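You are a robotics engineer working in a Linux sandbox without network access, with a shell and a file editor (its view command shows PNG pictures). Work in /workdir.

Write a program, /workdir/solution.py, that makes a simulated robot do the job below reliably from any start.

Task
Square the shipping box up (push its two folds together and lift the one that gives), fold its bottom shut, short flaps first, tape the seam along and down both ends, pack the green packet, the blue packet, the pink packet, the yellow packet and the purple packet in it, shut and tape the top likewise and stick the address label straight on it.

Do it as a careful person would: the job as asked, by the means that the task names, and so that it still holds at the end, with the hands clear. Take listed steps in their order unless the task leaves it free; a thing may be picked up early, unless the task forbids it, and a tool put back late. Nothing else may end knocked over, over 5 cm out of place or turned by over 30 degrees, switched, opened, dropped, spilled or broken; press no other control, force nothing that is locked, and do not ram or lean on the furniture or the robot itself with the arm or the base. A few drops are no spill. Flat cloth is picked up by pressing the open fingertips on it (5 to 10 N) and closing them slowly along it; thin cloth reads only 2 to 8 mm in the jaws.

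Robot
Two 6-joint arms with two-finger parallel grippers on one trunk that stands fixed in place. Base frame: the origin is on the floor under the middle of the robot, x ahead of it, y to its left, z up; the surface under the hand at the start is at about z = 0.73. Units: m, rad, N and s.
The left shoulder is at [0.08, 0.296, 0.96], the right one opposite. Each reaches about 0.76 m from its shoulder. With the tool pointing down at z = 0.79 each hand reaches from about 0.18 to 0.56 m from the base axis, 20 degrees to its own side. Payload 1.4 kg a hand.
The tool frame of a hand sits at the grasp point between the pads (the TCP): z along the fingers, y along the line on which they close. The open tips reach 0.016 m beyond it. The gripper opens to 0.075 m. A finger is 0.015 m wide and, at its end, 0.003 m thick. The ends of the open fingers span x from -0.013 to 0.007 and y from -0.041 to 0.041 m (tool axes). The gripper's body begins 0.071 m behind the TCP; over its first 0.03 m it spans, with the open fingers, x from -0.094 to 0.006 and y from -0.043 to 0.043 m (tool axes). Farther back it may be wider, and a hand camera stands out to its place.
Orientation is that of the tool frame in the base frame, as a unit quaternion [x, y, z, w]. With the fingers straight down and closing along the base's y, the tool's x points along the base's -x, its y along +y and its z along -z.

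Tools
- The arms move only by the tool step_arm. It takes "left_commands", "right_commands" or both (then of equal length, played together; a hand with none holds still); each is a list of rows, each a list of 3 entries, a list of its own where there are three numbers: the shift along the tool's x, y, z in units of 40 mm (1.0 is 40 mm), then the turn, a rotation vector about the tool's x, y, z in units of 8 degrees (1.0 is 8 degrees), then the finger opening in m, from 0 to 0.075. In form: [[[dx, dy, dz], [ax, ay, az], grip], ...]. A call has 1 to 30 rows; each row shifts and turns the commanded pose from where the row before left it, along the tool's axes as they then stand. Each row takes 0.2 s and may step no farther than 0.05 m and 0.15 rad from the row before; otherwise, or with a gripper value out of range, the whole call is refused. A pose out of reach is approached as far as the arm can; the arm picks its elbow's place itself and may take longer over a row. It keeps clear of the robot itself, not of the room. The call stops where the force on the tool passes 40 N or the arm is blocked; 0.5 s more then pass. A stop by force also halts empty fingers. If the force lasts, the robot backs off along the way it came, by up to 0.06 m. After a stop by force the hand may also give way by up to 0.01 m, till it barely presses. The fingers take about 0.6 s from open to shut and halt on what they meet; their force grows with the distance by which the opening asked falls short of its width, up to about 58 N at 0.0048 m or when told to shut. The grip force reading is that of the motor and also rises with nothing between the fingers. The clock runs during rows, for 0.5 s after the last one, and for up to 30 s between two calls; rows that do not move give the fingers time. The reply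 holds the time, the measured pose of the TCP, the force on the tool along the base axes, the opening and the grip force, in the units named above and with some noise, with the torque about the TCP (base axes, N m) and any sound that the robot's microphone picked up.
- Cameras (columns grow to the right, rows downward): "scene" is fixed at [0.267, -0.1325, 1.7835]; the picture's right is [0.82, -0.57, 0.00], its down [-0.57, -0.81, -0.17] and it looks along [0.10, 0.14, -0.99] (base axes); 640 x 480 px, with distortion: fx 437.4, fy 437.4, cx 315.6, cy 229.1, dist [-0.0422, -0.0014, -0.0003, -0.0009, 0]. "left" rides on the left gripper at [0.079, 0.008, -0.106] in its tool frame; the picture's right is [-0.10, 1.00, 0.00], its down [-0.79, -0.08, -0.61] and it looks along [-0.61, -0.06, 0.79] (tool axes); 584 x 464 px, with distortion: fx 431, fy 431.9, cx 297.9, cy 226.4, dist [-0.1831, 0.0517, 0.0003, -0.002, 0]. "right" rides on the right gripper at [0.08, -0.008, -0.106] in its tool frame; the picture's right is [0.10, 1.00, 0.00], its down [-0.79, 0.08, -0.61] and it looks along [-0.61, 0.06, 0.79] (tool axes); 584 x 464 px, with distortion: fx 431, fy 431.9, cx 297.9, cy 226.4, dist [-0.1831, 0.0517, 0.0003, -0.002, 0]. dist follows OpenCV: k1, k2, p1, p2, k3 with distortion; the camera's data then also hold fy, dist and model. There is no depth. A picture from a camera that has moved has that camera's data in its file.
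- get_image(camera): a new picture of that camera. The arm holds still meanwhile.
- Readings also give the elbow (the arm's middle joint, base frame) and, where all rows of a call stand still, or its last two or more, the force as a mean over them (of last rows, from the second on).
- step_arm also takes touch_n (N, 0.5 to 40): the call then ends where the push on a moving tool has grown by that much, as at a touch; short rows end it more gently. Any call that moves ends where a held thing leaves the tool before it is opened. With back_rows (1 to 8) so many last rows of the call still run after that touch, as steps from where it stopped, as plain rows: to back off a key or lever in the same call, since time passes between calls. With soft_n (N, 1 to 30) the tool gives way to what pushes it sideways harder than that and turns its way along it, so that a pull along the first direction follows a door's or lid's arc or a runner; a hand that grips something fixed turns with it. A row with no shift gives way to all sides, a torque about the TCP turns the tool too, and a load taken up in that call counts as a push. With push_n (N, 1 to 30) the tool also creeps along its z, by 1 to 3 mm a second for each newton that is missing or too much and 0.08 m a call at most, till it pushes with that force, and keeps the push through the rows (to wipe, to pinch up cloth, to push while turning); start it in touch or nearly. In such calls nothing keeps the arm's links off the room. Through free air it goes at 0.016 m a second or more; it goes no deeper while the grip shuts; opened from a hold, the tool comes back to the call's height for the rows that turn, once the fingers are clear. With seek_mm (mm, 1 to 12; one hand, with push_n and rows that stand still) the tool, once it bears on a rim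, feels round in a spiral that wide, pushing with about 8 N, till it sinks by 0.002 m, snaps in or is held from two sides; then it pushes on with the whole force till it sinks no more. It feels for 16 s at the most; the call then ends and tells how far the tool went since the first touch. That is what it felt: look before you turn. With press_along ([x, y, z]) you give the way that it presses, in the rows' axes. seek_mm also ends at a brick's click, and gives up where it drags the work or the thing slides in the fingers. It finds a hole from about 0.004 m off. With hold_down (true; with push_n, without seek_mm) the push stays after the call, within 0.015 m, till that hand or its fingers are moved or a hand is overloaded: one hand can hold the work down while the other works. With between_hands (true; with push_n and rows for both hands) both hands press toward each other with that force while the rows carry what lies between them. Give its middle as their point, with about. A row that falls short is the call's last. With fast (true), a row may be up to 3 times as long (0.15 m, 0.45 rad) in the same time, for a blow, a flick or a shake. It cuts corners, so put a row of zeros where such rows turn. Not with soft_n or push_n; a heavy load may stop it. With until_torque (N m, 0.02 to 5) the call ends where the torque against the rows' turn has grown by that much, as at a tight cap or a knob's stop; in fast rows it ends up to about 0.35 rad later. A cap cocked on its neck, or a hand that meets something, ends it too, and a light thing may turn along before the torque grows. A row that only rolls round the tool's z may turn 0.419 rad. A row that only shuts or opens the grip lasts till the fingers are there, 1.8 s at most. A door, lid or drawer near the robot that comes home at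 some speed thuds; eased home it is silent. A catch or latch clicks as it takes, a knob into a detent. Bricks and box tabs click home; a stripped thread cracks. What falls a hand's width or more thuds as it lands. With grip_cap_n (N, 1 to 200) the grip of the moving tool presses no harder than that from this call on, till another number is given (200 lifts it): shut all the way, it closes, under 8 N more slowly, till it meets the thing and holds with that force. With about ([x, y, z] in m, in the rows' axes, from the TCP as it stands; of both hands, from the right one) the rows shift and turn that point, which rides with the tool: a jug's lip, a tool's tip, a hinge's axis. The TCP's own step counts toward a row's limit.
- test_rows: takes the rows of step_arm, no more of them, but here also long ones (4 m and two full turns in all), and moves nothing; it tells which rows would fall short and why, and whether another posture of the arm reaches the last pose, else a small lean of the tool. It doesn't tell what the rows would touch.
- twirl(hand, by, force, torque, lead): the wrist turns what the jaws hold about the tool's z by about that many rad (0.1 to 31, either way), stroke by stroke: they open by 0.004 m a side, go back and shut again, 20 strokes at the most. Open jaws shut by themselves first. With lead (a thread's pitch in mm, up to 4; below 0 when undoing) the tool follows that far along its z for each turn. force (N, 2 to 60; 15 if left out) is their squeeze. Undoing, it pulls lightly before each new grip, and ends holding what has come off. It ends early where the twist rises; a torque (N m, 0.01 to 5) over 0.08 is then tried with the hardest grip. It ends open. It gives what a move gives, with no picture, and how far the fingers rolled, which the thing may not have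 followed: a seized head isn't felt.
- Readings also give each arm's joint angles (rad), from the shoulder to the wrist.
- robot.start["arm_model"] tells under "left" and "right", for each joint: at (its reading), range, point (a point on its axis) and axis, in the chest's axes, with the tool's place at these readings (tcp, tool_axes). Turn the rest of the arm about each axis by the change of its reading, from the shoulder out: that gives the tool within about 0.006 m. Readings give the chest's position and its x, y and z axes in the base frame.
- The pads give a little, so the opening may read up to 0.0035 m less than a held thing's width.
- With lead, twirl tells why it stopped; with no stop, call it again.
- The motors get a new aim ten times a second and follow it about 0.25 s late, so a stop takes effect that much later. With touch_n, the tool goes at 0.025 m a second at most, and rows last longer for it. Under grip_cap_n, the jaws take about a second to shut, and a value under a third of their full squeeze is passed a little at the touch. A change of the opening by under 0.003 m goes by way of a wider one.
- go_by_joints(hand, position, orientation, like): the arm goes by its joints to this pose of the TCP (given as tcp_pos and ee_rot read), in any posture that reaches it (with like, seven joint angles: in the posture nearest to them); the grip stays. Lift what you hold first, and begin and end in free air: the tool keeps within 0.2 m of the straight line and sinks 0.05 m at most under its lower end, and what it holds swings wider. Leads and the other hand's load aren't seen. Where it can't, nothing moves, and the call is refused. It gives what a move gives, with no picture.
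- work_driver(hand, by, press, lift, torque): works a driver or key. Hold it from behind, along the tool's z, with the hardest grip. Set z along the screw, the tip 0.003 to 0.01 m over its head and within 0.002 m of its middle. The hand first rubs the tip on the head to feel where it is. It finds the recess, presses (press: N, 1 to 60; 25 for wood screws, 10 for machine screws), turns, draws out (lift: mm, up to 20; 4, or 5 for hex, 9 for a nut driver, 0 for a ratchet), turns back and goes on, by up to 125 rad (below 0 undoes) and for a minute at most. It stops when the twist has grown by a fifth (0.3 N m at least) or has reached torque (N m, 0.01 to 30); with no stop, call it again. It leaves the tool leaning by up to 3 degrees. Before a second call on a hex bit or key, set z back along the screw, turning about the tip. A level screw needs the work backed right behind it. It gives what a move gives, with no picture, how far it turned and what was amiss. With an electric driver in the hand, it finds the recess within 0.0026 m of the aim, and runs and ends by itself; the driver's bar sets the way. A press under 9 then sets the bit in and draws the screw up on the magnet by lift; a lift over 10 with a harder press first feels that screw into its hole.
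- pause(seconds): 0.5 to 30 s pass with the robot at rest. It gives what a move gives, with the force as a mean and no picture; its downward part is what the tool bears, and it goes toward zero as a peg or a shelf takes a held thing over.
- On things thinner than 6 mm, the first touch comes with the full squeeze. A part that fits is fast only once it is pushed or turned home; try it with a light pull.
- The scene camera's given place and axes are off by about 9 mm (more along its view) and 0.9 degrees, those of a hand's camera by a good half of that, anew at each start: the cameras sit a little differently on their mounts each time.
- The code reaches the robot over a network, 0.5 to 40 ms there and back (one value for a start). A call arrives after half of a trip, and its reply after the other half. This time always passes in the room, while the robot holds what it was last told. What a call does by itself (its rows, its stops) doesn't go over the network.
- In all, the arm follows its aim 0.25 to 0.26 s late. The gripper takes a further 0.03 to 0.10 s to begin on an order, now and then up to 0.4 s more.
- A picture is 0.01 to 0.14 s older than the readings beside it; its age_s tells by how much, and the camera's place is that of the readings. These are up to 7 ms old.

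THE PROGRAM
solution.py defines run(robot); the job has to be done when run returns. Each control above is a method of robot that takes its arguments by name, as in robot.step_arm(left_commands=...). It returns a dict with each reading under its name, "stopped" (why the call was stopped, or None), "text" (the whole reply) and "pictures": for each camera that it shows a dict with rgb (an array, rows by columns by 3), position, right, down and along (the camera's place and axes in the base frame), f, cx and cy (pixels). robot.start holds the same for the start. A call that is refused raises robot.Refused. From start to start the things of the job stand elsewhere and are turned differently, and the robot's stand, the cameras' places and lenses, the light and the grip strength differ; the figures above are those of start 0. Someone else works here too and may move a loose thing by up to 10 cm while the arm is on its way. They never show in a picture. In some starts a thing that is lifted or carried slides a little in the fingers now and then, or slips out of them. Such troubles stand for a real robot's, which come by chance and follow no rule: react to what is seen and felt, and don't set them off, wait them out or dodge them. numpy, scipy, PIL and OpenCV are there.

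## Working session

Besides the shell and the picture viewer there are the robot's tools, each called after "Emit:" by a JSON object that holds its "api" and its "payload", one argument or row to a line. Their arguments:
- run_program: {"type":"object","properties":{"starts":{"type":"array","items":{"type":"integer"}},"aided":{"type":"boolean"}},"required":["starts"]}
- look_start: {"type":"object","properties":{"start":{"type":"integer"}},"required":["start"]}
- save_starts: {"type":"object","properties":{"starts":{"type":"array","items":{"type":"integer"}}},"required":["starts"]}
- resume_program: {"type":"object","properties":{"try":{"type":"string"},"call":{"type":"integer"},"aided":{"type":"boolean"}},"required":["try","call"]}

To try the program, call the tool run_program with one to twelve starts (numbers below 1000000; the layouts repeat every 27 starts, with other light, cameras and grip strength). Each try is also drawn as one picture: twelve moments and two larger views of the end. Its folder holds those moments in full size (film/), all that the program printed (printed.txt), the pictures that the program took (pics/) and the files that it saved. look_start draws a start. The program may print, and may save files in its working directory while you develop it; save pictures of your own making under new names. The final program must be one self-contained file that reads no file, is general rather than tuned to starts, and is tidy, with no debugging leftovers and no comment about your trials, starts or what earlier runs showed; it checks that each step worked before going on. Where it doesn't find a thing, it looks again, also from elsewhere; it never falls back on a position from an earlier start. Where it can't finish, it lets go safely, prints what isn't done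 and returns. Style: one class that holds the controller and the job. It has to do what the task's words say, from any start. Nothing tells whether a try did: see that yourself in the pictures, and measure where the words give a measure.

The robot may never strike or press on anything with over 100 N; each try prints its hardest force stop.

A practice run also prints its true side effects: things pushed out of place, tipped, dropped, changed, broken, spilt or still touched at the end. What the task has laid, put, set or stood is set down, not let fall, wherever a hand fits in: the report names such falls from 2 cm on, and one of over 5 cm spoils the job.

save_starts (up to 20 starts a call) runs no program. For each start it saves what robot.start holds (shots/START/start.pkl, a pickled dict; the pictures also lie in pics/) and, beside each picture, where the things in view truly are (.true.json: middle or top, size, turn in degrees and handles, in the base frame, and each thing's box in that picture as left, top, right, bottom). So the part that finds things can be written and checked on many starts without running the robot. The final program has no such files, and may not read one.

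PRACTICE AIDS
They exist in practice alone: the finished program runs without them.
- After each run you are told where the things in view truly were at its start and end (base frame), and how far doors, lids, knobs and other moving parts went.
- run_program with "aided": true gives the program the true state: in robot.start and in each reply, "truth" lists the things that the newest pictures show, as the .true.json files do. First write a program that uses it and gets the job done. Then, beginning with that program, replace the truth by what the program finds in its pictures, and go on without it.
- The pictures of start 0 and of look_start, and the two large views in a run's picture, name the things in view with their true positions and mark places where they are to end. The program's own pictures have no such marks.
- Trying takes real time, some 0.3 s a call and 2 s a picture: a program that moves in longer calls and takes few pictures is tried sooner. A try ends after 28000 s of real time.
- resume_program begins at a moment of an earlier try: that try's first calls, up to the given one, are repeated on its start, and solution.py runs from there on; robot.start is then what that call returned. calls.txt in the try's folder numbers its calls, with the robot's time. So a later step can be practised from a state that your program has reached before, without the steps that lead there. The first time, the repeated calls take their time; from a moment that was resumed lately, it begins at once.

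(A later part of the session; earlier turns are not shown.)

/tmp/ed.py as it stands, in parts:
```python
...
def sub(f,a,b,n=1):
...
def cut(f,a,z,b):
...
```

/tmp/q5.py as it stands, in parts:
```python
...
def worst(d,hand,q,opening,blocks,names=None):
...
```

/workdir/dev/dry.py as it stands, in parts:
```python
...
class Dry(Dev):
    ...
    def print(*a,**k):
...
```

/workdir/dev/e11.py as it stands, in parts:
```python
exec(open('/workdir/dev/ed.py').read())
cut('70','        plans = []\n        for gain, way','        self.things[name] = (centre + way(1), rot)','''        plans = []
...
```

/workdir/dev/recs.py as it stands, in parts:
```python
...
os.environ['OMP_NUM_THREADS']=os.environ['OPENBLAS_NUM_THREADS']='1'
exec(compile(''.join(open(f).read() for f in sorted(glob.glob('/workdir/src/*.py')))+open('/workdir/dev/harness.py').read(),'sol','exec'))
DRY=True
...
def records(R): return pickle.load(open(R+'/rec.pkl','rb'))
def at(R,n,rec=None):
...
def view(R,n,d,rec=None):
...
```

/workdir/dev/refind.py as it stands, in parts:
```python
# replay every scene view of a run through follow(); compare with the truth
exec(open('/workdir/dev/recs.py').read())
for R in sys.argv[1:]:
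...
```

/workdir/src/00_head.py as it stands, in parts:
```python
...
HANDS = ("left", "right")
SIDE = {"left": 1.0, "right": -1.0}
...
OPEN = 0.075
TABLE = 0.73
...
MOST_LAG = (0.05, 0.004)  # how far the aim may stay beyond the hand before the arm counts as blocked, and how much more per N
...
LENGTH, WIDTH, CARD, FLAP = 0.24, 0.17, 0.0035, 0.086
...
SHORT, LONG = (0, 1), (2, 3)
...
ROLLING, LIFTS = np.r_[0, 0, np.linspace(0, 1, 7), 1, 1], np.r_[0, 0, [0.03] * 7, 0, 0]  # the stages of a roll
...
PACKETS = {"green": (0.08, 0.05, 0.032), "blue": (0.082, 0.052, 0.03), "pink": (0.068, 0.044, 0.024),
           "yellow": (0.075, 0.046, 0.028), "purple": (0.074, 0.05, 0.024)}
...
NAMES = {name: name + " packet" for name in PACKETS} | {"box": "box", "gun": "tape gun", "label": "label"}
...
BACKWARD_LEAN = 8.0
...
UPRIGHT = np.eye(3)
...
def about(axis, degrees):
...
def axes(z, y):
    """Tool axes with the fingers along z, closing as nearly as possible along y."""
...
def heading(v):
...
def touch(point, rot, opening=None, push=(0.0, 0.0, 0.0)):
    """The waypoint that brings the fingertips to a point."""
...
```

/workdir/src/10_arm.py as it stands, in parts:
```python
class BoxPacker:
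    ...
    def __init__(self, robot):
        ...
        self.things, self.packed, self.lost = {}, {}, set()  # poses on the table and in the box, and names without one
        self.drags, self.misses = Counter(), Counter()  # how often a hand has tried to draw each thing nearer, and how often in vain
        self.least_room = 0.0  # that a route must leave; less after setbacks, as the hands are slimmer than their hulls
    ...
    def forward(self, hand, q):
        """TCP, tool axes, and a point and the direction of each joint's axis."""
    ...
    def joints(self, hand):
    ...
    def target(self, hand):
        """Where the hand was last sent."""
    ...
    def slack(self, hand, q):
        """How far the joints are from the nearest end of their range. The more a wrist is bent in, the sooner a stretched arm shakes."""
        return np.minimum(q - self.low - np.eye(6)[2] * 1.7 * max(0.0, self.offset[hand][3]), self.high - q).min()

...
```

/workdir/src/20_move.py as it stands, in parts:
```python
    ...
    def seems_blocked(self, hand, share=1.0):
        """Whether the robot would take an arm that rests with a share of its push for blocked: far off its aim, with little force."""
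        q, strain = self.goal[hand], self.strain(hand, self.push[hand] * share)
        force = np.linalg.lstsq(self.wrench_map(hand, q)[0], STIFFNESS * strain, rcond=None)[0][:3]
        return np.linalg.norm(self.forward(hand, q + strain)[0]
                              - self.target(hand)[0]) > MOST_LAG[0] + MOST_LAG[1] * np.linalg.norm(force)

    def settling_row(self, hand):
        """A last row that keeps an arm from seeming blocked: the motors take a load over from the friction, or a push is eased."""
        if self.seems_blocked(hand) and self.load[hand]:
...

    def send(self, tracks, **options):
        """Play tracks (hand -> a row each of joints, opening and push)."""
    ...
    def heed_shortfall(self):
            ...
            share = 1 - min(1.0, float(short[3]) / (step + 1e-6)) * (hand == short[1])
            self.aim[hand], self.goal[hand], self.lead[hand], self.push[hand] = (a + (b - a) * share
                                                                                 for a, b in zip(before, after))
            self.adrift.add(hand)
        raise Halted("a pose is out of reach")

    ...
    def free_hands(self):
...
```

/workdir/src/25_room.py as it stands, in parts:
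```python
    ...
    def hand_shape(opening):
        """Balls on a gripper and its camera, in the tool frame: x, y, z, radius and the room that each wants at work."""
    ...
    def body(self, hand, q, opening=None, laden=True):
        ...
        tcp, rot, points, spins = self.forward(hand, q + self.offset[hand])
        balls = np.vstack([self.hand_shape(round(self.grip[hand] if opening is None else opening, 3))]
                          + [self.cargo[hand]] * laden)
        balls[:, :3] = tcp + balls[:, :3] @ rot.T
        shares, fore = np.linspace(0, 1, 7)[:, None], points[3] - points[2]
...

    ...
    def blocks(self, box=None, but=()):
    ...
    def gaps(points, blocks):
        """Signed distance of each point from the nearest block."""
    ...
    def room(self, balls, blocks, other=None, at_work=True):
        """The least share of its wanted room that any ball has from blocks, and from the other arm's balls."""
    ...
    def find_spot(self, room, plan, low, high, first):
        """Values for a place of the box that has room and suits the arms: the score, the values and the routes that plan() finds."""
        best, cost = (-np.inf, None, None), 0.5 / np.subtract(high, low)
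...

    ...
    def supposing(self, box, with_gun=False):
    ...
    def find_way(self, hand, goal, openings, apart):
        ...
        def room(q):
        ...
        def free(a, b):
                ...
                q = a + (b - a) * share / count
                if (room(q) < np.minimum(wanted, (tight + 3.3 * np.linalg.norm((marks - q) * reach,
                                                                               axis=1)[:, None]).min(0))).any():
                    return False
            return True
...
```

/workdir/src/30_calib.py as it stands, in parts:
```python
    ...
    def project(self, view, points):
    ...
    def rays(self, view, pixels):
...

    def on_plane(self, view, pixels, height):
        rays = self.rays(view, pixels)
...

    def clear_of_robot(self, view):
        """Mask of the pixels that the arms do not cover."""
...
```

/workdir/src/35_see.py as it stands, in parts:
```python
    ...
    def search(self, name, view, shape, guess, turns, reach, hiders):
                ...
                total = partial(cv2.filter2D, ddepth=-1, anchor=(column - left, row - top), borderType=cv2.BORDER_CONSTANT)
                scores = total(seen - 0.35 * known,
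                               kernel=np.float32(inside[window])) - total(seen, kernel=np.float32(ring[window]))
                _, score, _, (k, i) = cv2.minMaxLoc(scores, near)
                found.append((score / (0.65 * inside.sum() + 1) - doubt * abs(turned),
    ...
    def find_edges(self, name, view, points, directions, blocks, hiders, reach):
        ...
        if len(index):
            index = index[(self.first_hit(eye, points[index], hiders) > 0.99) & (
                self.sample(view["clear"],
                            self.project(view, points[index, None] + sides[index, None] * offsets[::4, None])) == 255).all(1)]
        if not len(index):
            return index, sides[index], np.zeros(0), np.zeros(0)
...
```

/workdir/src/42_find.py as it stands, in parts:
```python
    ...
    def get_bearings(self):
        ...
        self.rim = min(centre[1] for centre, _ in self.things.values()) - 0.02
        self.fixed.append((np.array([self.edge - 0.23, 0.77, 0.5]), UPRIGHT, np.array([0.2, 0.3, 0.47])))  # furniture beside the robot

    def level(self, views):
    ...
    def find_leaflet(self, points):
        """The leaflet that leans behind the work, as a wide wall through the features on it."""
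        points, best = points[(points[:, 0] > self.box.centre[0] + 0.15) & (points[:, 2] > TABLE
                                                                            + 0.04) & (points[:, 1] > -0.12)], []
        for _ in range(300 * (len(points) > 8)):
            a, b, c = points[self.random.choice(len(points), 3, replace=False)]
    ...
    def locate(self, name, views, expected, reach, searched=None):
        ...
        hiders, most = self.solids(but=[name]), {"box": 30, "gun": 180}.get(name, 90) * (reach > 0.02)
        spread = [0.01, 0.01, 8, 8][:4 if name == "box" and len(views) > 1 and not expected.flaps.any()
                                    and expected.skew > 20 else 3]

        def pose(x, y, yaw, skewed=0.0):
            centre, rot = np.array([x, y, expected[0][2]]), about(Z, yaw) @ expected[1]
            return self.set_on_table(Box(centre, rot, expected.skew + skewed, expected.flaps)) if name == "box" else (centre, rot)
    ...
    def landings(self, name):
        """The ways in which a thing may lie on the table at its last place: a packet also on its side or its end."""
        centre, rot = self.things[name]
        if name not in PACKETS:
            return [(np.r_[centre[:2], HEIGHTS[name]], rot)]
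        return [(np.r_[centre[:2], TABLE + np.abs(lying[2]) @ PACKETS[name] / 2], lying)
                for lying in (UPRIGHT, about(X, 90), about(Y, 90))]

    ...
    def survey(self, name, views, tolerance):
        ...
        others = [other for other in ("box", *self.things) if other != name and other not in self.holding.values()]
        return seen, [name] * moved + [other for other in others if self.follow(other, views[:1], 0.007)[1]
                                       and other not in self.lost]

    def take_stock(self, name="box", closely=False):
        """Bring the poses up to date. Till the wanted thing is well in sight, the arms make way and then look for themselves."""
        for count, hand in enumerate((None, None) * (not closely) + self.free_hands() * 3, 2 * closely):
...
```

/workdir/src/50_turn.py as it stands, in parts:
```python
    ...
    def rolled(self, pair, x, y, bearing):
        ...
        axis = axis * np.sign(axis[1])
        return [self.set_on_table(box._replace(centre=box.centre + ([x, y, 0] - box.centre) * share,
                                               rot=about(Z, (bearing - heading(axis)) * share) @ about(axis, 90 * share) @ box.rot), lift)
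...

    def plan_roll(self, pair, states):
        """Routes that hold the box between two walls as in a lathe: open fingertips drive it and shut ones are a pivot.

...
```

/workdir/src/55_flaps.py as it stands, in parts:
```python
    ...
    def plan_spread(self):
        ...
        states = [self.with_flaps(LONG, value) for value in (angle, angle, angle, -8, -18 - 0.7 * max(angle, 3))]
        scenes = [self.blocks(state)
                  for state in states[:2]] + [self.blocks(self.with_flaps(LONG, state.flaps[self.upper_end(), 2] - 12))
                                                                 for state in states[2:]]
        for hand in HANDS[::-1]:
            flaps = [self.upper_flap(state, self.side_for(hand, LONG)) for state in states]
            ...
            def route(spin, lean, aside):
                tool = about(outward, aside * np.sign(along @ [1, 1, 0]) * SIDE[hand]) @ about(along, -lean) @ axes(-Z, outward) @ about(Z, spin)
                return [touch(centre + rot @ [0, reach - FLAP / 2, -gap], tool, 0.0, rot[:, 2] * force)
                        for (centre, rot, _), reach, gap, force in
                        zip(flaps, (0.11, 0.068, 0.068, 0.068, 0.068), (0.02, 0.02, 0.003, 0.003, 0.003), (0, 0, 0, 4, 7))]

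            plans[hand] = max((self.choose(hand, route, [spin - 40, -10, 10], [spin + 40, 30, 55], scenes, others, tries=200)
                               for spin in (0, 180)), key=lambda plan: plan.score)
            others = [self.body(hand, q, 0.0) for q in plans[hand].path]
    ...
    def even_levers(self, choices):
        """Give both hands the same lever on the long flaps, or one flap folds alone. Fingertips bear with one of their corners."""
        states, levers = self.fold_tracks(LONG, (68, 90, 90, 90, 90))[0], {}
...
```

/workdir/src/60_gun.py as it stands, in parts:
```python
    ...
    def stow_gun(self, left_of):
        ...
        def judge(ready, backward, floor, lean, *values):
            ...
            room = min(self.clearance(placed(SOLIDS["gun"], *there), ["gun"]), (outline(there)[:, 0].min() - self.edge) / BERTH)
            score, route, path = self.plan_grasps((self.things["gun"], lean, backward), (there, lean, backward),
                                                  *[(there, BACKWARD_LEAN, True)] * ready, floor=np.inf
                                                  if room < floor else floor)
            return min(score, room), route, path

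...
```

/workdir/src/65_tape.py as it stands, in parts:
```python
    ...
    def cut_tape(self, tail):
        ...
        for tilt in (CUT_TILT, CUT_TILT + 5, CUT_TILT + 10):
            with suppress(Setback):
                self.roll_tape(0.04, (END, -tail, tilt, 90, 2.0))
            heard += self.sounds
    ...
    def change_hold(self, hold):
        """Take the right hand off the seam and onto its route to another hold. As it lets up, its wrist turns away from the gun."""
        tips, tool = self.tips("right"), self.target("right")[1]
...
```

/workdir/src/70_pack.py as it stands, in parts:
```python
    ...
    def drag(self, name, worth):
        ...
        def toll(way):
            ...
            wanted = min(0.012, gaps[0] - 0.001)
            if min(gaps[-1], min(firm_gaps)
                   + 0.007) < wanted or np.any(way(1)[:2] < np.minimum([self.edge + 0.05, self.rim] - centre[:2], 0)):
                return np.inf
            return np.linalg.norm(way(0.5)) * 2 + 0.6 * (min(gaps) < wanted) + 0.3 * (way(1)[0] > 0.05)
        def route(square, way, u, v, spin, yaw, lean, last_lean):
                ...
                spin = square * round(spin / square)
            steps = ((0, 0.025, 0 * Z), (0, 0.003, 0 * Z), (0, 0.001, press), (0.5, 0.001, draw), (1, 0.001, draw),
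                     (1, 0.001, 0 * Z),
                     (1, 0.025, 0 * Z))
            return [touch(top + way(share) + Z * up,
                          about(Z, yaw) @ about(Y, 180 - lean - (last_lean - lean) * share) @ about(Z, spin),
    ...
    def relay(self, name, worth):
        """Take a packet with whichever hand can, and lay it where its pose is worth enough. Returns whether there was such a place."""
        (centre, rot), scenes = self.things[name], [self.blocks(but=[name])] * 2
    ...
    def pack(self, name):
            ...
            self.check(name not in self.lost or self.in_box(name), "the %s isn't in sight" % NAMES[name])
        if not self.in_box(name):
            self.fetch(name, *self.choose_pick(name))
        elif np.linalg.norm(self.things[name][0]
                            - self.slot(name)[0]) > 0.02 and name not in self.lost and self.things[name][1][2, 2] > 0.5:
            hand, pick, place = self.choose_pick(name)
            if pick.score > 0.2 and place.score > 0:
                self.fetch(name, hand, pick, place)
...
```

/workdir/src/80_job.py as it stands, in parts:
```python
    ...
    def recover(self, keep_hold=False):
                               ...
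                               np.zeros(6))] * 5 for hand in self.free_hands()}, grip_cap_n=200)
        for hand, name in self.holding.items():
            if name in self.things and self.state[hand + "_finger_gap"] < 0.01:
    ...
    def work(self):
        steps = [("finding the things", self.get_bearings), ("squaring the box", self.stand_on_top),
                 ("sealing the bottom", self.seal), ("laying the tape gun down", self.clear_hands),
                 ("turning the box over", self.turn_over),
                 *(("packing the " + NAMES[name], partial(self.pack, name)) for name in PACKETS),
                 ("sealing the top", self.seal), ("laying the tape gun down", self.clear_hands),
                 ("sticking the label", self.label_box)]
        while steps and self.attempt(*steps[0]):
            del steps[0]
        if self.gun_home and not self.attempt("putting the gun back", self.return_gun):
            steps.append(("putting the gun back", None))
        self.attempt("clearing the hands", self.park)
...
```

```bash
cd /workdir && cat > /tmp/ed4.py <<'E'
exec(open('/workdir/dev/ed.py').read())
cut('20','        return np.linalg.norm(self.forward(hand, q + strain)[0]\n','\n    def settling_row','''        lag = np.linalg.norm(self.forward(hand, q + strain)[0] - self.target(hand)[0])
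        return lag > MOST_LAG[0] + MOST_LAG[1] * np.linalg.norm(force)
''')
cut('20','            self.aim[hand], self.goal[hand], self.lead[hand], self.push[hand] = (a +','            self.adrift.add(hand)\n        raise Halted','''            between = (a + (b - a) * share for a, b in zip(before, after))
            self.aim[hand], self.goal[hand], self.lead[hand], self.push[hand] = between
''')
cut('25','                if (room(q) < np.minimum(wanted','                    return False','''                enough = (tight + 3.3 * np.linalg.norm((marks - q) * reach, axis=1)[:, None]).min(0)
                if (room(q) < np.minimum(wanted, enough)).any():
''')
cut('25','        balls = np.vstack([self.hand_shape(round','        balls[:, :3] = tcp','''        shape = self.hand_shape(round(self.grip[hand] if opening is None else opening, 3))
        balls = np.vstack([shape] + [self.cargo[hand]] * laden)
''')
cut('35','                scores = total(seen - 0.35','                _, score, _,','''                scores = (total(seen - 0.35 * known, kernel=np.float32(inside[window]))
                          - total(seen, kernel=np.float32(ring[window])))
''')
cut('35','            index = index[(self.first_hit(eye, points[index], hiders) > 0.99) & (\n','        if not len(index):','''            pixels = self.project(view, points[index, None] + sides[index, None] * offsets[::4, None])
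            index = index[(self.first_hit(eye, points[index], hiders) > 0.99) & (self.sample(view["clear"], pixels) == 255).all(1)]
''')
cut('42','        points, best = points[(points[:, 0] > self.box','        for _ in range(300','''        points, best = points[(points > [self.box.centre[0] + 0.15, -0.12, TABLE + 0.04]).all(1)], []
''')
cut('42','        spread = [0.01, 0.01, 8, 8][:4','\n        def pose(x, y','''        may_skew = name == "box" and len(views) > 1 and not expected.flaps.any() and expected.skew > 20
        spread = [0.01, 0.01, 8] + [8] * bool(may_skew)
''')
cut('42','        return seen, [name] * moved','\n    def take_stock','''        astray = [other for other in others if self.follow(other, views[:1], 0.007)[1] and other not in self.lost]
        return seen, [name] * moved + astray
''')
cut('55','        scenes = [self.blocks(state)\n','        for hand in HANDS[::-1]:','''        ahead = [self.with_flaps(LONG, state.flaps[self.upper_end(), 2] - 12) for state in states[2:]]
        scenes = [self.blocks(state) for state in states[:2] + ahead]
''')
cut('55','                tool = about(outward, aside * np.sign','\n            plans[hand] = max(','''                tool = about(outward, aside * np.sign(along @ [1, 1, 0]) * SIDE[hand]) @ about(along, -lean)
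                tool = tool @ axes(-Z, outward) @ about(Z, spin)
                steps = zip(flaps, (0.11, 0.068, 0.068, 0.068, 0.068), (0.02, 0.02, 0.003, 0.003, 0.003), (0, 0, 0, 4, 7))
                return [touch(centre + rot @ [0, reach - FLAP / 2, -gap], tool, 0.0, rot[:, 2] * force)
                        for (centre, rot, _), reach, gap, force in steps]
''')
cut('60','            score, route, path = self.plan_grasps((self.things["gun"], lean, backward), (there, lean, backward),\n','            return min(score, room), route, path','''            grasps = [(self.things["gun"], lean, backward), (there, lean, backward)] + [(there, BACKWARD_LEAN, True)] * ready
            score, route, path = self.plan_grasps(*grasps, floor=np.inf if room < floor else floor)
''')
cut('70','            if min(gaps[-1], min(firm_gaps)\n','                return np.inf','''            astray = np.any(way(1)[:2] < np.minimum([self.edge + 0.05, self.rim] - centre[:2], 0))
            if astray or min(gaps[-1], min(firm_gaps) + 0.007) < wanted:
''')
cut('70','            steps = ((0, 0.025, 0 * Z)','            return [touch(top + way','''            steps = ((0, 0.025, 0 * Z), (0, 0.003, 0 * Z), (0, 0.001, press), (0.5, 0.001, draw), (1, 0.001, draw),
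                     (1, 0.001, 0 * Z), (1, 0.025, 0 * Z))
''')
cut('70','        if not self.in_box(name):\n            self.fetch(name, *self','            hand, pick, place = self.choose_pick(name)\n','''        centre, rot = self.things[name]
        if not self.in_box(name):
            self.fetch(name, *self.choose_pick(name))
        elif np.linalg.norm(centre - self.slot(name)[0]) > 0.02 and name not in self.lost and rot[2, 2] > 0.5:
''')
cut('80','        with suppress(Setback):\n            self.send({hand: [(self.joints','        for hand, name in self.holding.items():','''        openings = {hand: 0.0 if self.holding[hand] else np.clip(self.state[hand + "_finger_gap"] + 0.008, 0.02, OPEN)
                    for hand in self.free_hands()}
        with suppress(Setback):
            self.send({hand: [(self.joints(hand), gap, np.zeros(6))] * 5 for hand, gap in openings.items()}, grip_cap_n=200)
''')
cut('80','        steps = [("finding the things"','        while steps and','''        steps = [("finding the things", self.get_bearings),
                 ("squaring the box", self.stand_on_top),
                 ("sealing the bottom", self.seal),
                 ("laying the tape gun down", self.clear_hands),
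                 ("turning the box over", self.turn_over),
                 *(("packing the " + NAMES[name], partial(self.pack, name)) for name in PACKETS),
                 ("sealing the top", self.seal),
                 ("laying the tape gun down", self.clear_hands),
                 ("sticking the label", self.label_box)]
''')
cut('50','        return [self.set_on_table(box._replace(centre=box.centre + ([x, y, 0]','\n    def plan_roll','''        turns = [about(Z, (bearing - heading(axis)) * share) @ about(axis, 90 * share) for share in ROLLING]
        return [self.set_on_table(box._replace(centre=box.centre + ([x, y, 0] - box.centre) * share, rot=rot @ box.rot), lift)
                for share, rot, lift in zip(ROLLING, turns, LIFTS)]
''')
cut('30','    def on_plane','    def clear_of_robot','')
sub('25','"""Values for a place of the box that has room and suits the arms: the score, the values and the routes that plan() finds."""','"""A place for the box that has room and suits the arms: its score, its values and the routes that plan() finds."""')
sub('65','"""Take the right hand off the seam and onto its route to another hold. As it lets up, its wrist turns away from the gun."""','"""Take the right hand off the seam and on to another hold. As it lets up, its wrist turns away from the gun."""')
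sub('70','"""Take a packet with whichever hand can, and lay it where its pose is worth enough. Returns whether there was such a place."""','"""Take a packet with whichever hand can, and lay it where its pose is worth enough. Returns whether that was done."""')
sub('20','"""A last row that keeps an arm from seeming blocked: the motors take a load over from the friction, or a push is eased."""','"""A last row, so that an arm doesn\'t seem blocked: the motors take a load over from the friction, or a push is eased."""')
sub('55','Fingertips bear with one of their corners."""','Fingertips bear with a corner."""')
sub('10','"""How far the joints are from the nearest end of their range. The more a wrist is bent in, the sooner a stretched arm shakes."""','"""How far the joints are from their nearest end. The more a wrist is bent in, the sooner a stretched arm shakes."""')
sub('10','# how often a hand has tried to draw each thing nearer, and how often in vain','# how often each thing was drawn along, and how often in vain')
sub('42','''        self.fixed.append((np.array([self.edge - 0.23, 0.77, 0.5]), UPRIGHT, np.array([0.2, 0.3, 0.47])))  # furniture beside the robot
''','''        furniture = np.array([self.edge - 0.23, 0.77, 0.5]), UPRIGHT, np.array([0.2, 0.3, 0.47])  # beside the robot
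        self.fixed.append(furniture)
''')
sub('20','"""Whether the robot would take an arm that rests with a share of its push for blocked: far off its aim, with little force."""','"""Whether the robot would take an arm at rest, with a share of its push, for blocked: far off its aim, at little force."""')
E
python3 /tmp/ed4.py && python3 dev/wrap.py; grep -n "self.rays(" src/*.py | head -3; grep -n "def find_edges" -A20 src/35_see.py | cut -c1-170; cat src/42_find.py
```

```text
131         """Whether the robot would take an arm at rest, with a share of its push, for blocked: far off its aim, at little force."""
102:    def find_edges(self, name, view, points, directions, blocks, hiders, reach):
103-        """Of the points on the outline in a view: their indices, the outward directions, and how far out the true edge lies."""
104-        eye, sides = view["place"], cross(directions, points - view["place"])
105-        sides /= np.linalg.norm(sides, axis=1)[:, None]
106-        covered = [np.isfinite(self.first_hit(eye, points + sides * offset, blocks)) for offset in (-0.0002, 0.0002)]
107-        sides *= np.where(covered[0], 1, -1)[:, None]
108-        index = np.flatnonzero(covered[0] != covered[1])
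109-        step = np.linalg.norm(points.mean(0) - eye) / self.lens[view["name"]][0][0, 0] / 2
110-        offsets = step * np.arange(-int(reach / step) - 7, int(reach / step) + 8)
111-        if len(index):
112-            index = index[np.isinf(self.first_hit(eye, points[index] + sides[index] * 0.004, blocks))]
113-        if len(index):
114-            pixels = self.project(view, points[index, None] + sides[index, None] * offsets[::4, None])
115-            index = index[(self.first_hit(eye, points[index], hiders) > 0.99) & (self.sample(view["clear"],
116-                                                                                             pixels) == 255).all(1)]
117-        if not len(index):
118-            return index, sides[index], np.zeros(0), np.zeros(0)
119-        pixels = self.project(view, points[index, None] + sides[index, None] * offsets[:, None])
120-        sums = np.cumsum(self.sample(self.likeness(view, name), pixels), 1)
121-        within = (sums[:, 5:-5] - sums[:, :-10]) / 5
122-        drop = np.maximum(within - (sums[:, 10:] - sums[:, 5:-5]) / 5, 0)

    # ---------------------------------------------------------------- finding the things

    def get_bearings(self):
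        """Calibrate the arms and the cameras, and find the box, the table's edge and the things on it."""
        self.fixed, self.box, self.things = list(FIXED), None, {}
        views, points = self.calibrate()
        self.grey = {name: self.table_grey([view for view in views if view["name"] == name]) for name in self.lens}
        rot, shift = self.level(views)
        self.shift_frame(rot, shift, views)
        self.fixed.append(self.find_leaflet(points @ rot.T + shift))
        for name in ("label", "gun", *PACKETS):
            anywhere = np.array([PLAN_X.mean(), PLAN_Y.mean(), HEIGHTS[name]]), UPRIGHT
            found = self.locate(name, views[:1], anywhere, 1.0)
            found = self.locate(name, views, found.pose, 0.01, 1) if found.sure else self.locate(name, views, anywhere, 1.0)
            self.check(found.sure, "the %s isn't in sight" % NAMES[name])
            self.things[name] = found.pose
        self.gun_home, self.edge = self.things["gun"], self.find_table_edge(views[0])
        self.rim = min(centre[1] for centre, _ in self.things.values()) - 0.02
        furniture = np.array([self.edge - 0.23, 0.77, 0.5]), UPRIGHT, np.array([0.2, 0.3, 0.47])  # beside the robot
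        self.fixed.append(furniture)

    def level(self, views):
        """Find the flat box, and tilt the frame till the box lies level on the table. Returns the turn and the shift."""
        score, _, guess = self.search("box", views[0], lambda *values: self.panels(self.lying_box(*values)),
                                      (PLAN_X.mean(), PLAN_Y.mean(), 0), range(-45, 46, 10), 0.4, self.fixed)
        box = self.lying_box(*guess)
        values, share = self.fit("box", views, lambda *values: self.panels(box._replace(
            centre=box.centre + values[:3], rot=turn(values[3:]) @ box.rot)), np.zeros(6), [0.02] * 3 + [0.05] * 3, self.fixed)
        self.check(score > 0.5 and share > 0.5, "the flat box isn't in sight")
        rot = turn(values[3:] * [-1, -1, 0])
        self.box = self.lying_box(*guess[:2] + values[:2], guess[2] + np.degrees(values[5]))
        return rot, self.box.centre - rot @ (box.centre + values[:3])

    def find_leaflet(self, points):
        """The leaflet that leans behind the work, as a wide wall through the features on it."""
        points, best = points[(points > [self.box.centre[0] + 0.15, -0.12, TABLE + 0.04]).all(1)], []
        for _ in range(300 * (len(points) > 8)):
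            a, b, c = points[self.random.choice(len(points), 3, replace=False)]
            normal = unit(cross(b - a, c - a) + 1e-9)
            on = points[np.abs((points - a) @ normal) < 0.004]
            if abs(normal[0]) > 0.6 and len(on) > len(best):
                best = on
        self.check(len(best) >= 8, "the leaflet isn't in sight")
        normal = np.linalg.svd(best - best.mean(0))[2][2]
        rot = axes(Z - normal * normal[2], Y - normal * normal[1])
        foot = best.mean(0) - rot[:, 2] * (best[:, 2].mean() - TABLE) / rot[2, 2]
        return foot + rot @ [0.003, 0, 0.17], rot, np.array([0.003, 0.33, 0.17])

    def find_table_edge(self, view):
        """How far ahead the table begins: the farthest long line with something darker on its near side."""
        known = self.in_sight(view, self.solids(), TABLE) * (self.cover(view, self.panels(self.box), TABLE) == 0)
        bright, columns = self.plan(view, self.colours(view)[..., 2], TABLE), np.flatnonzero(np.abs(PLAN_Y - 0.2) < 0.38)
        steps = np.where(np.minimum(known[3:], known[:-3]) > 0, np.minimum(bright[3:] - bright[:-3], 0.3), 0.0)
        lines = [(steps[np.round(row + slope * (columns - columns.mean())).astype(int), columns].mean(), PLAN_X[row + 2])
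                 for row in range(15, int((self.box.centre[0] - PLAN_X[0]) / CELL)) for slope in np.linspace(-0.07, 0.07, 15)]
        return max([x for strength, x in lines if strength > max(0.06, 0.9 * max(lines)[0])], default=0.2)

    def locate(self, name, views, expected, reach, searched=None):
        """Search some of the views within reach of an expected pose, or state of the box, and fit the outline in all."""
        hiders, most = self.solids(but=[name]), {"box": 30, "gun": 180}.get(name, 90) * (reach > 0.02)
        may_skew = name == "box" and len(views) > 1 and not expected.flaps.any() and expected.skew > 20
        spread = [0.01, 0.01, 8] + [8] * bool(may_skew)

        def pose(x, y, yaw, skewed=0.0):
            centre, rot = np.array([x, y, expected[0][2]]), about(Z, yaw) @ expected[1]
            return self.set_on_table(Box(centre, rot, expected.skew + skewed, expected.flaps)) if name == "box" else (centre, rot)

        def shape(*values):
            return self.panels(pose(*values)) if name == "box" else placed(OUTLINES[name], *pose(*values))

        score, seen, place = max((self.search(name, view, shape, (*expected[0][:2], 0), range(-most, most + 1, 12), reach, hiders)
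                                  for view in views[:searched]), key=lambda found: found[0] + 0.3 * found[1])
        values, share = self.fit(name, views, shape, [*place, 0][:len(spread)], spread, hiders)
        merit = score / max(seen, 0.25) + 2 * share
        sure = seen > 0.25 and score > 0.05 * seen and (share > 0.5 and merit > 1.35 or share > 0.42 and merit > 1.7)
        return Sighting(sure, merit, seen, pose(*values))

    def pose_of(self, name):
        return self.box if name == "box" else self.things[name]

    def landings(self, name):
        """The ways in which a thing may lie on the table at its last place: a packet also on its side or its end."""
        centre, rot = self.things[name]
        if name not in PACKETS:
            return [(np.r_[centre[:2], HEIGHTS[name]], rot)]
        return [(np.r_[centre[:2], TABLE + np.abs(lying[2]) @ PACKETS[name] / 2], lying)
                for lying in (UPRIGHT, about(X, 90), about(Y, 90))]

    def follow(self, name, views, tolerance):
        """Look for a thing where it is expected, then all round. Notes its pose if that is off by more than a tolerance.

        Returns the share of it that is in sight, and whether it has moved or gone.
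        """
        states = [self.box, *self.maybe] if name == "box" else [self.things[name]]
        found = Sighting(False, -np.inf, 0.0, None)
        for guesses, reach in ((states, 0.0), (states, 0.01), (states, 0.15) if name == "box" else (self.landings(name), 0.5)):
            found = max([found] + [self.locate(name, views, guess, reach) for guess in guesses], key=lambda found: found[:2])
            if reach or found.merit > 2:
                if found.sure or found.seen < 0.5 and name not in self.lost:
                    break
                self.lost.add(name)
        if not found.sure or name != "box" and found.seen < 0.45 and np.linalg.norm(found.pose[0] - states[0][0]) > 0.025:
            return 0.0, name in self.lost
        self.lost.discard(name)
        turned = np.linalg.norm(turn_of(found.pose[1] @ states[0][1].T))
        off = np.linalg.norm(found.pose[0] - states[0][0]) + turned * (0.1 if name in ("box", "gun") else 0.03)
        if off > (0.012 if found.seen < 0.6 and (tolerance or name != "box") else tolerance):
            if name == "box":
                self.box = found.pose
            else:
                self.things[name] = found.pose
        return found.seen, bool(off > 0.025)

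    def survey(self, name, views, tolerance):
        """Follow a thing in some views and the others in the first. Returns its share in sight, and which have moved."""
        seen, moved = self.follow(name, views, tolerance)
        others = [other for other in ("box", *self.things) if other != name and other not in self.holding.values()]
        astray = [other for other in others if self.follow(other, views[:1], 0.007)[1] and other not in self.lost]
        return seen, [name] * moved + astray

    def take_stock(self, name="box", closely=False):
        """Bring the poses up to date. Till the wanted thing is well in sight, the arms make way and then look for themselves."""
        for count, hand in enumerate((None, None) * (not closely) + self.free_hands() * 3, 2 * closely):
            if count == 1:
                self.park()
            around = self.pose_of(name)[0] + self.random.normal(0, 0.012 * count, 3) * [1, 1, 0]
            views = [self.look("scene")] + (self.peek(hand, around) if hand else [])
            if self.survey(name, views, 0.0)[0] > (0.3 if count else 0.8 if self.maybe else 0.6):
                self.maybe = []
                return
        raise Setback("the %s isn't in sight" % NAMES[name])

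    def confirm(self, name, hand):
        """See that things are where they were; a small one is also looked at from the hand that goes for it."""
        views = [self.look(camera) for camera in (["scene"] if name == "box" else ["scene", hand])]
        moved = self.survey(name, views, 0.004 if name == "box" else 0.0)[1] if self.alarms < 3 else []
        self.alarms = self.alarms + 1 if moved else 0
        self.check(not moved, "not where it was: " + ", ".join(moved))

    def peek(self, hand, point, nearest=0.22):
        """A picture of a point from a hand, if it finds a place from which the point shows above its fingers."""
        self.park(OTHER[hand])
        scene, (eye, lens), other = self.blocks(), self.mount[hand], self.body(OTHER[hand], self.goal[OTHER[hand]])
        ahead = heading(point - ARM_ROOT * [1, SIDE[hand], 1])

        def judge(floor, yaw, pitch, roll, distance):
            sight = about(Z, yaw) @ about(Y, 90 + pitch) @ about(Z, roll)
            place, tool = point - sight[:, 2] * distance, sight @ about(X, -13) @ lens.T
            hidden = self.first_hit(place, (point + 0.1 * (place - point))[None], scene)[0] < 1
            score, route, path = self.rate(hand, [Way(place - tool @ eye, tool, self.grip[hand])], [scene], [other], floor)
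            return score - hidden, route, path

        choice = self.best_of(judge, [ahead - 45, 35, -180, nearest], [ahead + 45, 85, 180, nearest + 0.15], enough=1.4)
        if choice.score < 0.7:
            return []
        self.travel(hand, choice.path[0])
        return [self.look(hand)]

    def park(self, *hands):
        """Move some hands, or both, out of the way, unless they are holding the flaps."""
        for hand in sorted(set(hands or HANDS) & set(self.free_hands()), key=lambda hand: -self.pose(hand)[0][2]):
            self.travel(hand, PARK)
```

```bash
cd /workdir && grep -n "rays" src/*.py | cut -c1-120; cat > /tmp/ed5.py <<'E'
exec(open('/workdir/dev/ed.py').read())
cut('35','            index = index[(self.first_hit(eye, points[index], hiders) > 0.99) &','        if not len(index):','''            clear = (self.sample(view["clear"], pixels) == 255).all(1)
            index = index[clear & (self.first_hit(eye, points[index], hiders) > 0.99)]
''')
sub('20','"""Whether the robot would take an arm at rest, with a share of its push, for blocked: far off its aim, at little force."""','"""Whether the robot would take a resting arm, with a share of its push, for blocked: far off its aim, at little force."""')
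E
python3 /tmp/ed5.py; python3 dev/wrap.py; sed -n 28,42p src/30_calib.py
```

```text
src/30_calib.py:36:    def rays(self, view, pixels):
src/30_calib.py:38:        rays = np.c_[flat, np.ones(len(flat))] @ view["rot"].T
src/30_calib.py:39:        return rays / np.linalg.norm(rays, axis=1)[:, None]
src/30_calib.py:93:            rays = np.array([unit(views[i]["rot"] @ np.r_[found[i][0][a], 1]) for i, a in group])
src/30_calib.py:95:            across = np.eye(3) - rays[:, :, None] * rays[:, None]
src/30_calib.py:99:            agree = np.sum((point - eyes) * rays, 1) / np.linalg.norm(point - eyes, axis=1)
src/35_see.py:10:        return self.sample(image, self.project(view, np.stack(np.broadcast_arrays(PLAN_X[:, None], PLAN
        v = (y * gain + 2 * p2 * x * y + p1 * (r2 + 2 * y * y)) * matrix[1, 1] + matrix[1, 2]
        return np.where((r2 < 1.5)[..., None], np.stack([u, v], -1), -99.0)

    def undistort(self, view, pixels):
        matrix, dist = self.lens[view["name"]]
        pixels = np.asarray(pixels, float).reshape(-1, 1, 2)
        return cv2.undistortPointsIter(pixels, matrix, dist, None, None, (3, 30, 1e-6))[:, 0]

    def rays(self, view, pixels):
        flat = self.undistort(view, pixels)
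        rays = np.c_[flat, np.ones(len(flat))] @ view["rot"].T
        return rays / np.linalg.norm(rays, axis=1)[:, None]

    def clear_of_robot(self, view):
        """Mask of the pixels that the arms do not cover."""
```

```bash
cd /workdir && cat > /tmp/ed6.py <<'E'
exec(open('/workdir/dev/ed.py').read())
cut('30','    def rays(self','    def clear_of_robot','')
E
python3 /tmp/ed6.py; grep -c "undistort(" src/30_calib.py; cat > /tmp/r8.py <<'E'
exec(open('/tmp/q5.py').read().split("if __name__")[0])
R='/workdir/runs/064_start156'; rec=records(R)
ns=[r['n'] for r in rec if r.get('view') and r['view']['name']=='scene']
for n in ns[8:200:25]:
    d=at(R,n,rec); v=view(R,n,d,rec); print(n,d.survey('box',[v,v],0.0))
d=at(R,60,rec); P=np.random.default_rng(0).uniform([0.8,-0.1,0.8],[0.801,0.3,0.95],(40,3)); print(d.find_leaflet(P)[0])
print({h:round(c.score,2) for h,c in at(R,414,rec).plan_spread().items()})
E
(python3 /tmp/r8.py 2>&1 | grep -v " see " | cut -c1-150 > /tmp/d3.txt; timeout 420 python3 dev/dry.py 24 >> /tmp/d3.txt 2>&1) & timeout 500 python3 dev/dry.py 3 see=1 > /tmp/d4.txt 2>&1; wait; cat /tmp/d3.txt /tmp/d4.txt | cut -c1-300
```

```text
2
103 (np.float64(0.4382637676559276), [])
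237 (np.float64(0.9812467442264282), [])
334 (np.float64(1.0), [])
422 (np.float64(0.64608549103723), [])
[0.804 0.138 0.9  ]
{'right': np.float64(-5.01), 'left': np.float64(-0.79)}
24 step 15 748s cpu 237 low: place=0.51 place=-0.17 place=-0.12 place=0.44
 3 step 15 701s cpu 263 low: place=0.53 place=0.08 place=0.26 place=0.18 place=0.51
```

```bash
cd /workdir && cat > /tmp/r9.py <<'E'
import sys
exec(open('/workdir/dev/recs.py').read().replace('/workdir/src/',sys.argv[1]+'/'))
R='/workdir/runs/064_start156'; rec=records(R)
for n in (414,135): print({h:round(c.score,2) for h,c in at(R,n,rec).plan_spread().items()})
E
python3 /tmp/r9.py /tmp/src_064 & python3 /tmp/r9.py /workdir/src; wait; sed -n '/def plan_spread/,/def fold_short/p' src/55_flaps.py; sed -n '/def fold_short/,/self.move(0.07/p' src/55_flaps.py; sed -n '/def bring_box/,$p' src/50_turn.py | head -50
```

```text
{'right': np.float64(-5.01), 'left': np.float64(-0.79)}
{'right': np.float64(-5.66), 'left': np.float64(-0.94)}
{'right': np.float64(-5.01), 'left': np.float64(-0.79)}
{'right': np.float64(-5.66), 'left': np.float64(-0.94)}
    def plan_spread(self):
        """Routes on which both hands reach in between the long flaps and bend them outward."""
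        angle, plans, others = self.flap_angle(LONG), {}, None
        states = [self.with_flaps(LONG, value) for value in (angle, angle, angle, -8, -18 - 0.7 * max(angle, 3))]
        ahead = [self.with_flaps(LONG, state.flaps[self.upper_end(), 2] - 12) for state in states[2:]]
        scenes = [self.blocks(state) for state in states[:2] + ahead]
        for hand in HANDS[::-1]:
            flaps = [self.upper_flap(state, self.side_for(hand, LONG)) for state in states]
            outward = self.panels(self.box)[self.side_for(hand, LONG)][1][:, 2]
            along = cross(Z, outward)

            def route(spin, lean, aside):
                tool = about(outward, aside * np.sign(along @ [1, 1, 0]) * SIDE[hand]) @ about(along, -lean)
                tool = tool @ axes(-Z, outward) @ about(Z, spin)
                steps = zip(flaps, (0.11, 0.068, 0.068, 0.068, 0.068), (0.02, 0.02, 0.003, 0.003, 0.003), (0, 0, 0, 4, 7))
                return [touch(centre + rot @ [0, reach - FLAP / 2, -gap], tool, 0.0, rot[:, 2] * force)
                        for (centre, rot, _), reach, gap, force in steps]

            plans[hand] = max((self.choose(hand, route, [spin - 40, -10, 10], [spin + 40, 30, 55], scenes, others, tries=200)
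                               for spin in (0, 180)), key=lambda plan: plan.score)
            others = [self.body(hand, q, 0.0) for q in plans[hand].path]
        return plans

    def spread_long(self, choices):
        """Bend the long flaps outward till they stay clear of the short ones, which would jam between them."""
        self.approach("box", **choices)
        routes = {hand: choice.route for hand, choice in choices.items()}
        self.box, self.maybe = self.with_flaps(LONG, -3), [self.with_flaps(LONG, -8), self.with_flaps(LONG, 3), self.box]
        self.move(0.05, 12, **{hand: route[1:] for hand, route in routes.items()})
        self.move(0.06, **{hand: [Way(*way[:2]) for way in route[3::-1]] for hand, route in routes.items()})
        self.brushed = False
        self.take_stock()

    def fold_short(self):
    def fold_short(self):
        """Fold both short flaps and hold them far down inside till they stay."""
        self.take_stock()
        if self.flap_angle(SHORT) >= 90 or self.flap_angle(LONG) > 35:
            return
        prepare = partial(self.bring_box, [0.32, 0.04, 68], [0.41, 0.22, 100], (0.36, 0.11, 82), lambda: 1.0)
        if self.brushed:
            self.spread_long(prepare(self.plan_spread))
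        choices = prepare(self.plan_short)
        self.approach("box", **choices)
        routes, hold = {hand: choice.route for hand, choice in choices.items()}, 15 if self.flap_angle(SHORT) else 10
        self.brushed = True
        self.move(0.07, **{hand: route[1:4] for hand, route in routes.items()})
    def bring_box(self, low, high, first, fit, plan):
        """Steer the box to a place and a heading of its seam where it has room and is fit for the work, unless it is so already.

        fit() rates the box's place quickly and plan() finds routes for it. Returns those for the place it ends in.
        """
        def states(x, y, bearing):
            return self.slid(x, y, bearing - heading(self.seam()[1][:, 0]))

        def there(rate, *values):
            with self.supposing(states(*values)[-1]):
                return rate()

        def room(x, y, bearing):
            return min(self.box_room(states(x, y, bearing)), there(fit, x, y, bearing),
                       *(there(fit, x + off, y, bearing + askew) + 0.35 for off in (-0.007, 0.007) for askew in (-2, 2)))

        wanted = 0.6
        for _ in range(4):
            if fit() > wanted:
                choices = plan()
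                if min(choice.score for choice in choices.values()) > wanted:
                    return choices
            score, first, _ = self.find_spot(room, partial(there, plan), low, high, first)
            wanted = min(wanted, score - 0.25)
            self.check(score > self.least_room, "there is no room to work on the box")
            self.steer(*first[:2], first[2] - heading(self.seam()[1][:, 0]))
        raise Setback("the box doesn't get to its place")
```

```bash
cd /workdir && cat > /tmp/r9.py <<'E'
exec(open('/tmp/q5.py').read().split("if __name__")[0])
R='/workdir/runs/064_start156'; rec=records(R)
d=at(R,414,rec); print(d.box.centre,heading(d.seam()[1][:,0]),d.box.flaps)
for x,y,b in ((0.36,0.11,82),(0.36,0.16,100),(0.4,0.16,90),(0.36,0.16,70)):
    with d.supposing(d.slid(x,y,b-heading(d.seam()[1][:,0]))[-1]):
        P=d.plan_spread(); print(x,y,b,{h:round(c.score,2) for h,c in P.items()}, P['right'].values.round(0),[worst(d,'right',q,0.0,d.blocks()) for q in P['right'].path[::4]])
E
python3 /tmp/r9.py; grep -l "spread_long" runs/06[0-4]*/log.txt; grep -h "APPROACH spread_long" runs/0[56]*/log.txt | head
```

```text
[0.335 0.168 0.782] 72.8664229551955 [[90. 90. 90. 90.]
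 [ 0.  0.  0.  0.]]
0.36 0.11 82 {'right': np.float64(-1.95), 'left': np.float64(-1.02)} [-15.  30.  10.] ['share 2.43 block at [ 0.06 -0.3   0.94] ball 154/174 at [ 0.137 -0.189  1.017] r0.040 slack -1.94', 'share 1.68 block at [0.45 0.1  0.88] ball 11/174 at [0.452 0.104 0.919] r0.000 slack -1.28']
0.36 0.16 100 {'right': np.float64(-2.82), 'left': np.float64(-0.32)} [172. -10.  10.] ['share 2.77 block at [ 0.06 -0.3   0.94] ball 154/174 at [ 0.118 -0.176  1.014] r0.040 slack -2.82', 'share 2.48 block at [ 0.06 -0.3   0.94] ball 154/174 at [ 0.1   -0.193  1.047] r0.040 slack -2.81']
0.4 0.16 90 {'right': np.float64(-4.91), 'left': np.float64(-1.22)} [13. 30. 10.] ['share 2.96 block at [ 0.06 -0.3   0.94] ball 154/174 at [ 0.141 -0.18   0.991] r0.040 slack -4.86', 'share 1.26 block at [0.4  0.04 0.87] ball 114/174 at [0.39  0.048 0.924] r0.000 slack -4.91']
0.36 0.16 70 {'right': np.float64(-5.54), 'left': np.float64(-1.3)} [40. 30. 12.] ['share 3.12 block at [0.06 0.   0.85] ball 154/174 at [ 0.128 -0.169  0.98 ] r0.040 slack -5.54', 'share -1.13 block at [0.44 0.13 0.88] ball 5/174 at [0.424 0.079 0.9  ] r0.000 slack -5.54']
```

```bash
cd /workdir && grep -lE "spread_long|plan_spread" runs/*/log.txt | tr '\n' ' '; grep -hE "spread_long" runs/*/log.txt | grep -E "APPROACH" | head -5; grep -E "SETBACK.*(catches|jam|don't go down|catch on)" runs/0[56]*/log.txt | cut -c1-120; grep -n "def side_for" -A6 src/*.py | cut -c1-170; cat > /tmp/r10.py <<'E'
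exec(open('/tmp/q5.py').read().split("if __name__")[0])
R='/workdir/runs/064_start156'; rec=records(R)
d=at(R,414,rec); d.things={}
import itertools
k=int(sys.argv[1])
for x,y,b in list(itertools.product((0.32,0.37,0.41),(0.04,0.13),(0,25,50,68,100)))[k::2]:
    with d.supposing(d.slid(x,y,b-heading(d.seam()[1][:,0]))[-1]):
        P=d.plan_spread(); print(x,y,b,{h:(round(float(c.score),2),c.values.round(0).tolist()) for h,c in P.items()})
E
python3 /tmp/r10.py 0 > /tmp/o0 & python3 /tmp/r10.py 1 > /tmp/o1; wait; sort -n /tmp/o0 /tmp/o1
```

```text
runs/057_start1/log.txt:#286 SETBACK the long flaps catch on the short ones fold_long < seal
runs/057_start1/log.txt:#305 SETBACK the long flaps catch on the short ones fold_long < seal
runs/057_start1/log.txt:#323 SETBACK the long flaps catch on the short ones fold_long < seal
runs/057_start10/log.txt:#360 SETBACK the long flaps catch on the short ones fold_long < seal
runs/057_start10/log.txt:#378 SETBACK the long flaps catch on the short ones fold_long < seal
runs/057_start10/log.txt:#396 SETBACK the long flaps catch on the short ones fold_long < seal
runs/057_start17/log.txt:#478 SETBACK the long flaps catch on the short ones fold_long < seal
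runs/057_start17/log.txt:#496 SETBACK the long flaps catch on the short ones fold_long < seal
runs/057_start17/log.txt:#514 SETBACK the long flaps catch on the short ones fold_long < seal
runs/060_start112/log.txt:#332 SETBACK the long flaps catch on the short ones fold_long < seal
runs/060_start117/log.txt:#473 SETBACK the long flaps catch on the short ones fold_long < seal
runs/060_start130/log.txt:#126 SETBACK the long flaps catch on the short ones fold_long < seal
src/40_box.py:36:    def side_for(self, hand, pair):
src/40_box.py-37-        """Of two facing walls or flaps, the one on that hand's side."""
src/40_box.py-38-        return max(pair, key=lambda index: SIDE[hand] * self.panels(self.box)[index][0][1])
src/40_box.py-39-
src/40_box.py-40-    def upper_end(self):
src/40_box.py-41-        return int(self.box.rot[2, 2] > 0)
src/40_box.py-42-
0.32 0.04 0 {'right': (1.0, [32.0, -9.0, 10.0]), 'left': (1.0, [-39.0, -10.0, 29.0])}
0.32 0.04 100 {'right': (1.0, [-15.0, -10.0, 10.0]), 'left': (-0.52, [212.0, 20.0, 10.0])}
0.32 0.04 25 {'right': (-0.74, [40.0, 4.0, 10.0]), 'left': (0.62, [-37.0, -10.0, 50.0])}
0.32 0.04 50 {'right': (-2.88, [40.0, 30.0, 10.0]), 'left': (-0.43, [140.0, 1.0, 55.0])}
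0.32 0.04 68 {'right': (0.09, [-40.0, 20.0, 10.0]), 'left': (0.09, [220.0, -10.0, 11.0])}
0.32 0.13 0 {'right': (1.0, [22.0, -10.0, 10.0]), 'left': (1.0, [-34.0, -6.0, 23.0])}
0.32 0.13 100 {'right': (-0.57, [153.0, -10.0, 10.0]), 'left': (-0.34, [198.0, -1.0, 10.0])}
0.32 0.13 25 {'right': (-1.82, [30.0, -10.0, 10.0]), 'left': (1.0, [-31.0, -5.0, 17.0])}
0.32 0.13 50 {'right': (-4.47, [33.0, 4.0, 10.0]), 'left': (0.55, [206.0, -10.0, 10.0])}
0.32 0.13 68 {'right': (-3.3, [-27.0, 30.0, 10.0]), 'left': (-0.41, [212.0, -10.0, 10.0])}
0.37 0.04 0 {'right': (1.0, [34.0, -10.0, 10.0]), 'left': (1.0, [-40.0, -10.0, 30.0])}
0.37 0.04 100 {'right': (1.0, [148.0, -10.0, 12.0]), 'left': (-0.45, [214.0, 7.0, 10.0])}
0.37 0.04 25 {'right': (-1.7, [40.0, -2.0, 10.0]), 'left': (0.92, [-35.0, -10.0, 11.0])}
0.37 0.04 50 {'right': (-2.17, [-40.0, 24.0, 10.0]), 'left': (0.53, [201.0, -10.0, 14.0])}
0.37 0.04 68 {'right': (0.54, [-40.0, 30.0, 10.0]), 'left': (-0.59, [220.0, -10.0, 40.0])}
0.37 0.13 0 {'right': (-0.21, [16.0, -10.0, 10.0]), 'left': (1.0, [12.0, -9.0, 25.0])}
0.37 0.13 100 {'right': (-1.3, [165.0, -10.0, 10.0]), 'left': (-0.48, [188.0, 1.0, 10.0])}
0.37 0.13 25 {'right': (-3.64, [22.0, -10.0, 10.0]), 'left': (1.0, [22.0, -8.0, 28.0])}
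0.37 0.13 50 {'right': (-5.25, [23.0, 30.0, 10.0]), 'left': (-0.77, [-21.0, -10.0, 55.0])}
0.37 0.13 68 {'right': (-4.33, [-16.0, 30.0, 10.0]), 'left': (-0.7, [217.0, -10.0, 18.0])}
0.41 0.04 0 {'right': (0.08, [31.0, -10.0, 10.0]), 'left': (1.0, [-36.0, -4.0, 20.0])}
0.41 0.04 100 {'right': (1.0, [157.0, -10.0, 10.0]), 'left': (-0.59, [209.0, 15.0, 10.0])}
0.41 0.04 25 {'right': (-3.54, [34.0, -10.0, 10.0]), 'left': (1.0, [-28.0, -8.0, 18.0])}
0.41 0.04 50 {'right': (-3.21, [-32.0, 30.0, 10.0]), 'left': (-0.25, [203.0, -10.0, 23.0])}
0.41 0.04 68 {'right': (-0.26, [-31.0, 30.0, 10.0]), 'left': (-0.81, [-9.0, -10.0, 19.0])}
0.41 0.13 0 {'right': (-2.43, [6.0, -10.0, 10.0]), 'left': (1.0, [-11.0, -9.0, 34.0])}
0.41 0.13 100 {'right': (-2.45, [176.0, -10.0, 10.0]), 'left': (-0.48, [190.0, 8.0, 10.0])}
0.41 0.13 25 {'right': (-4.85, [-40.0, -10.0, 10.0]), 'left': (1.0, [-3.0, -10.0, 28.0])}
0.41 0.13 50 {'right': (-6.56, [21.0, 30.0, 10.0]), 'left': (-0.7, [12.0, -10.0, 10.0])}
0.41 0.13 68 {'right': (-5.4, [-7.0, 30.0, 10.0]), 'left': (-0.79, [20.0, -6.0, 10.0])}
```

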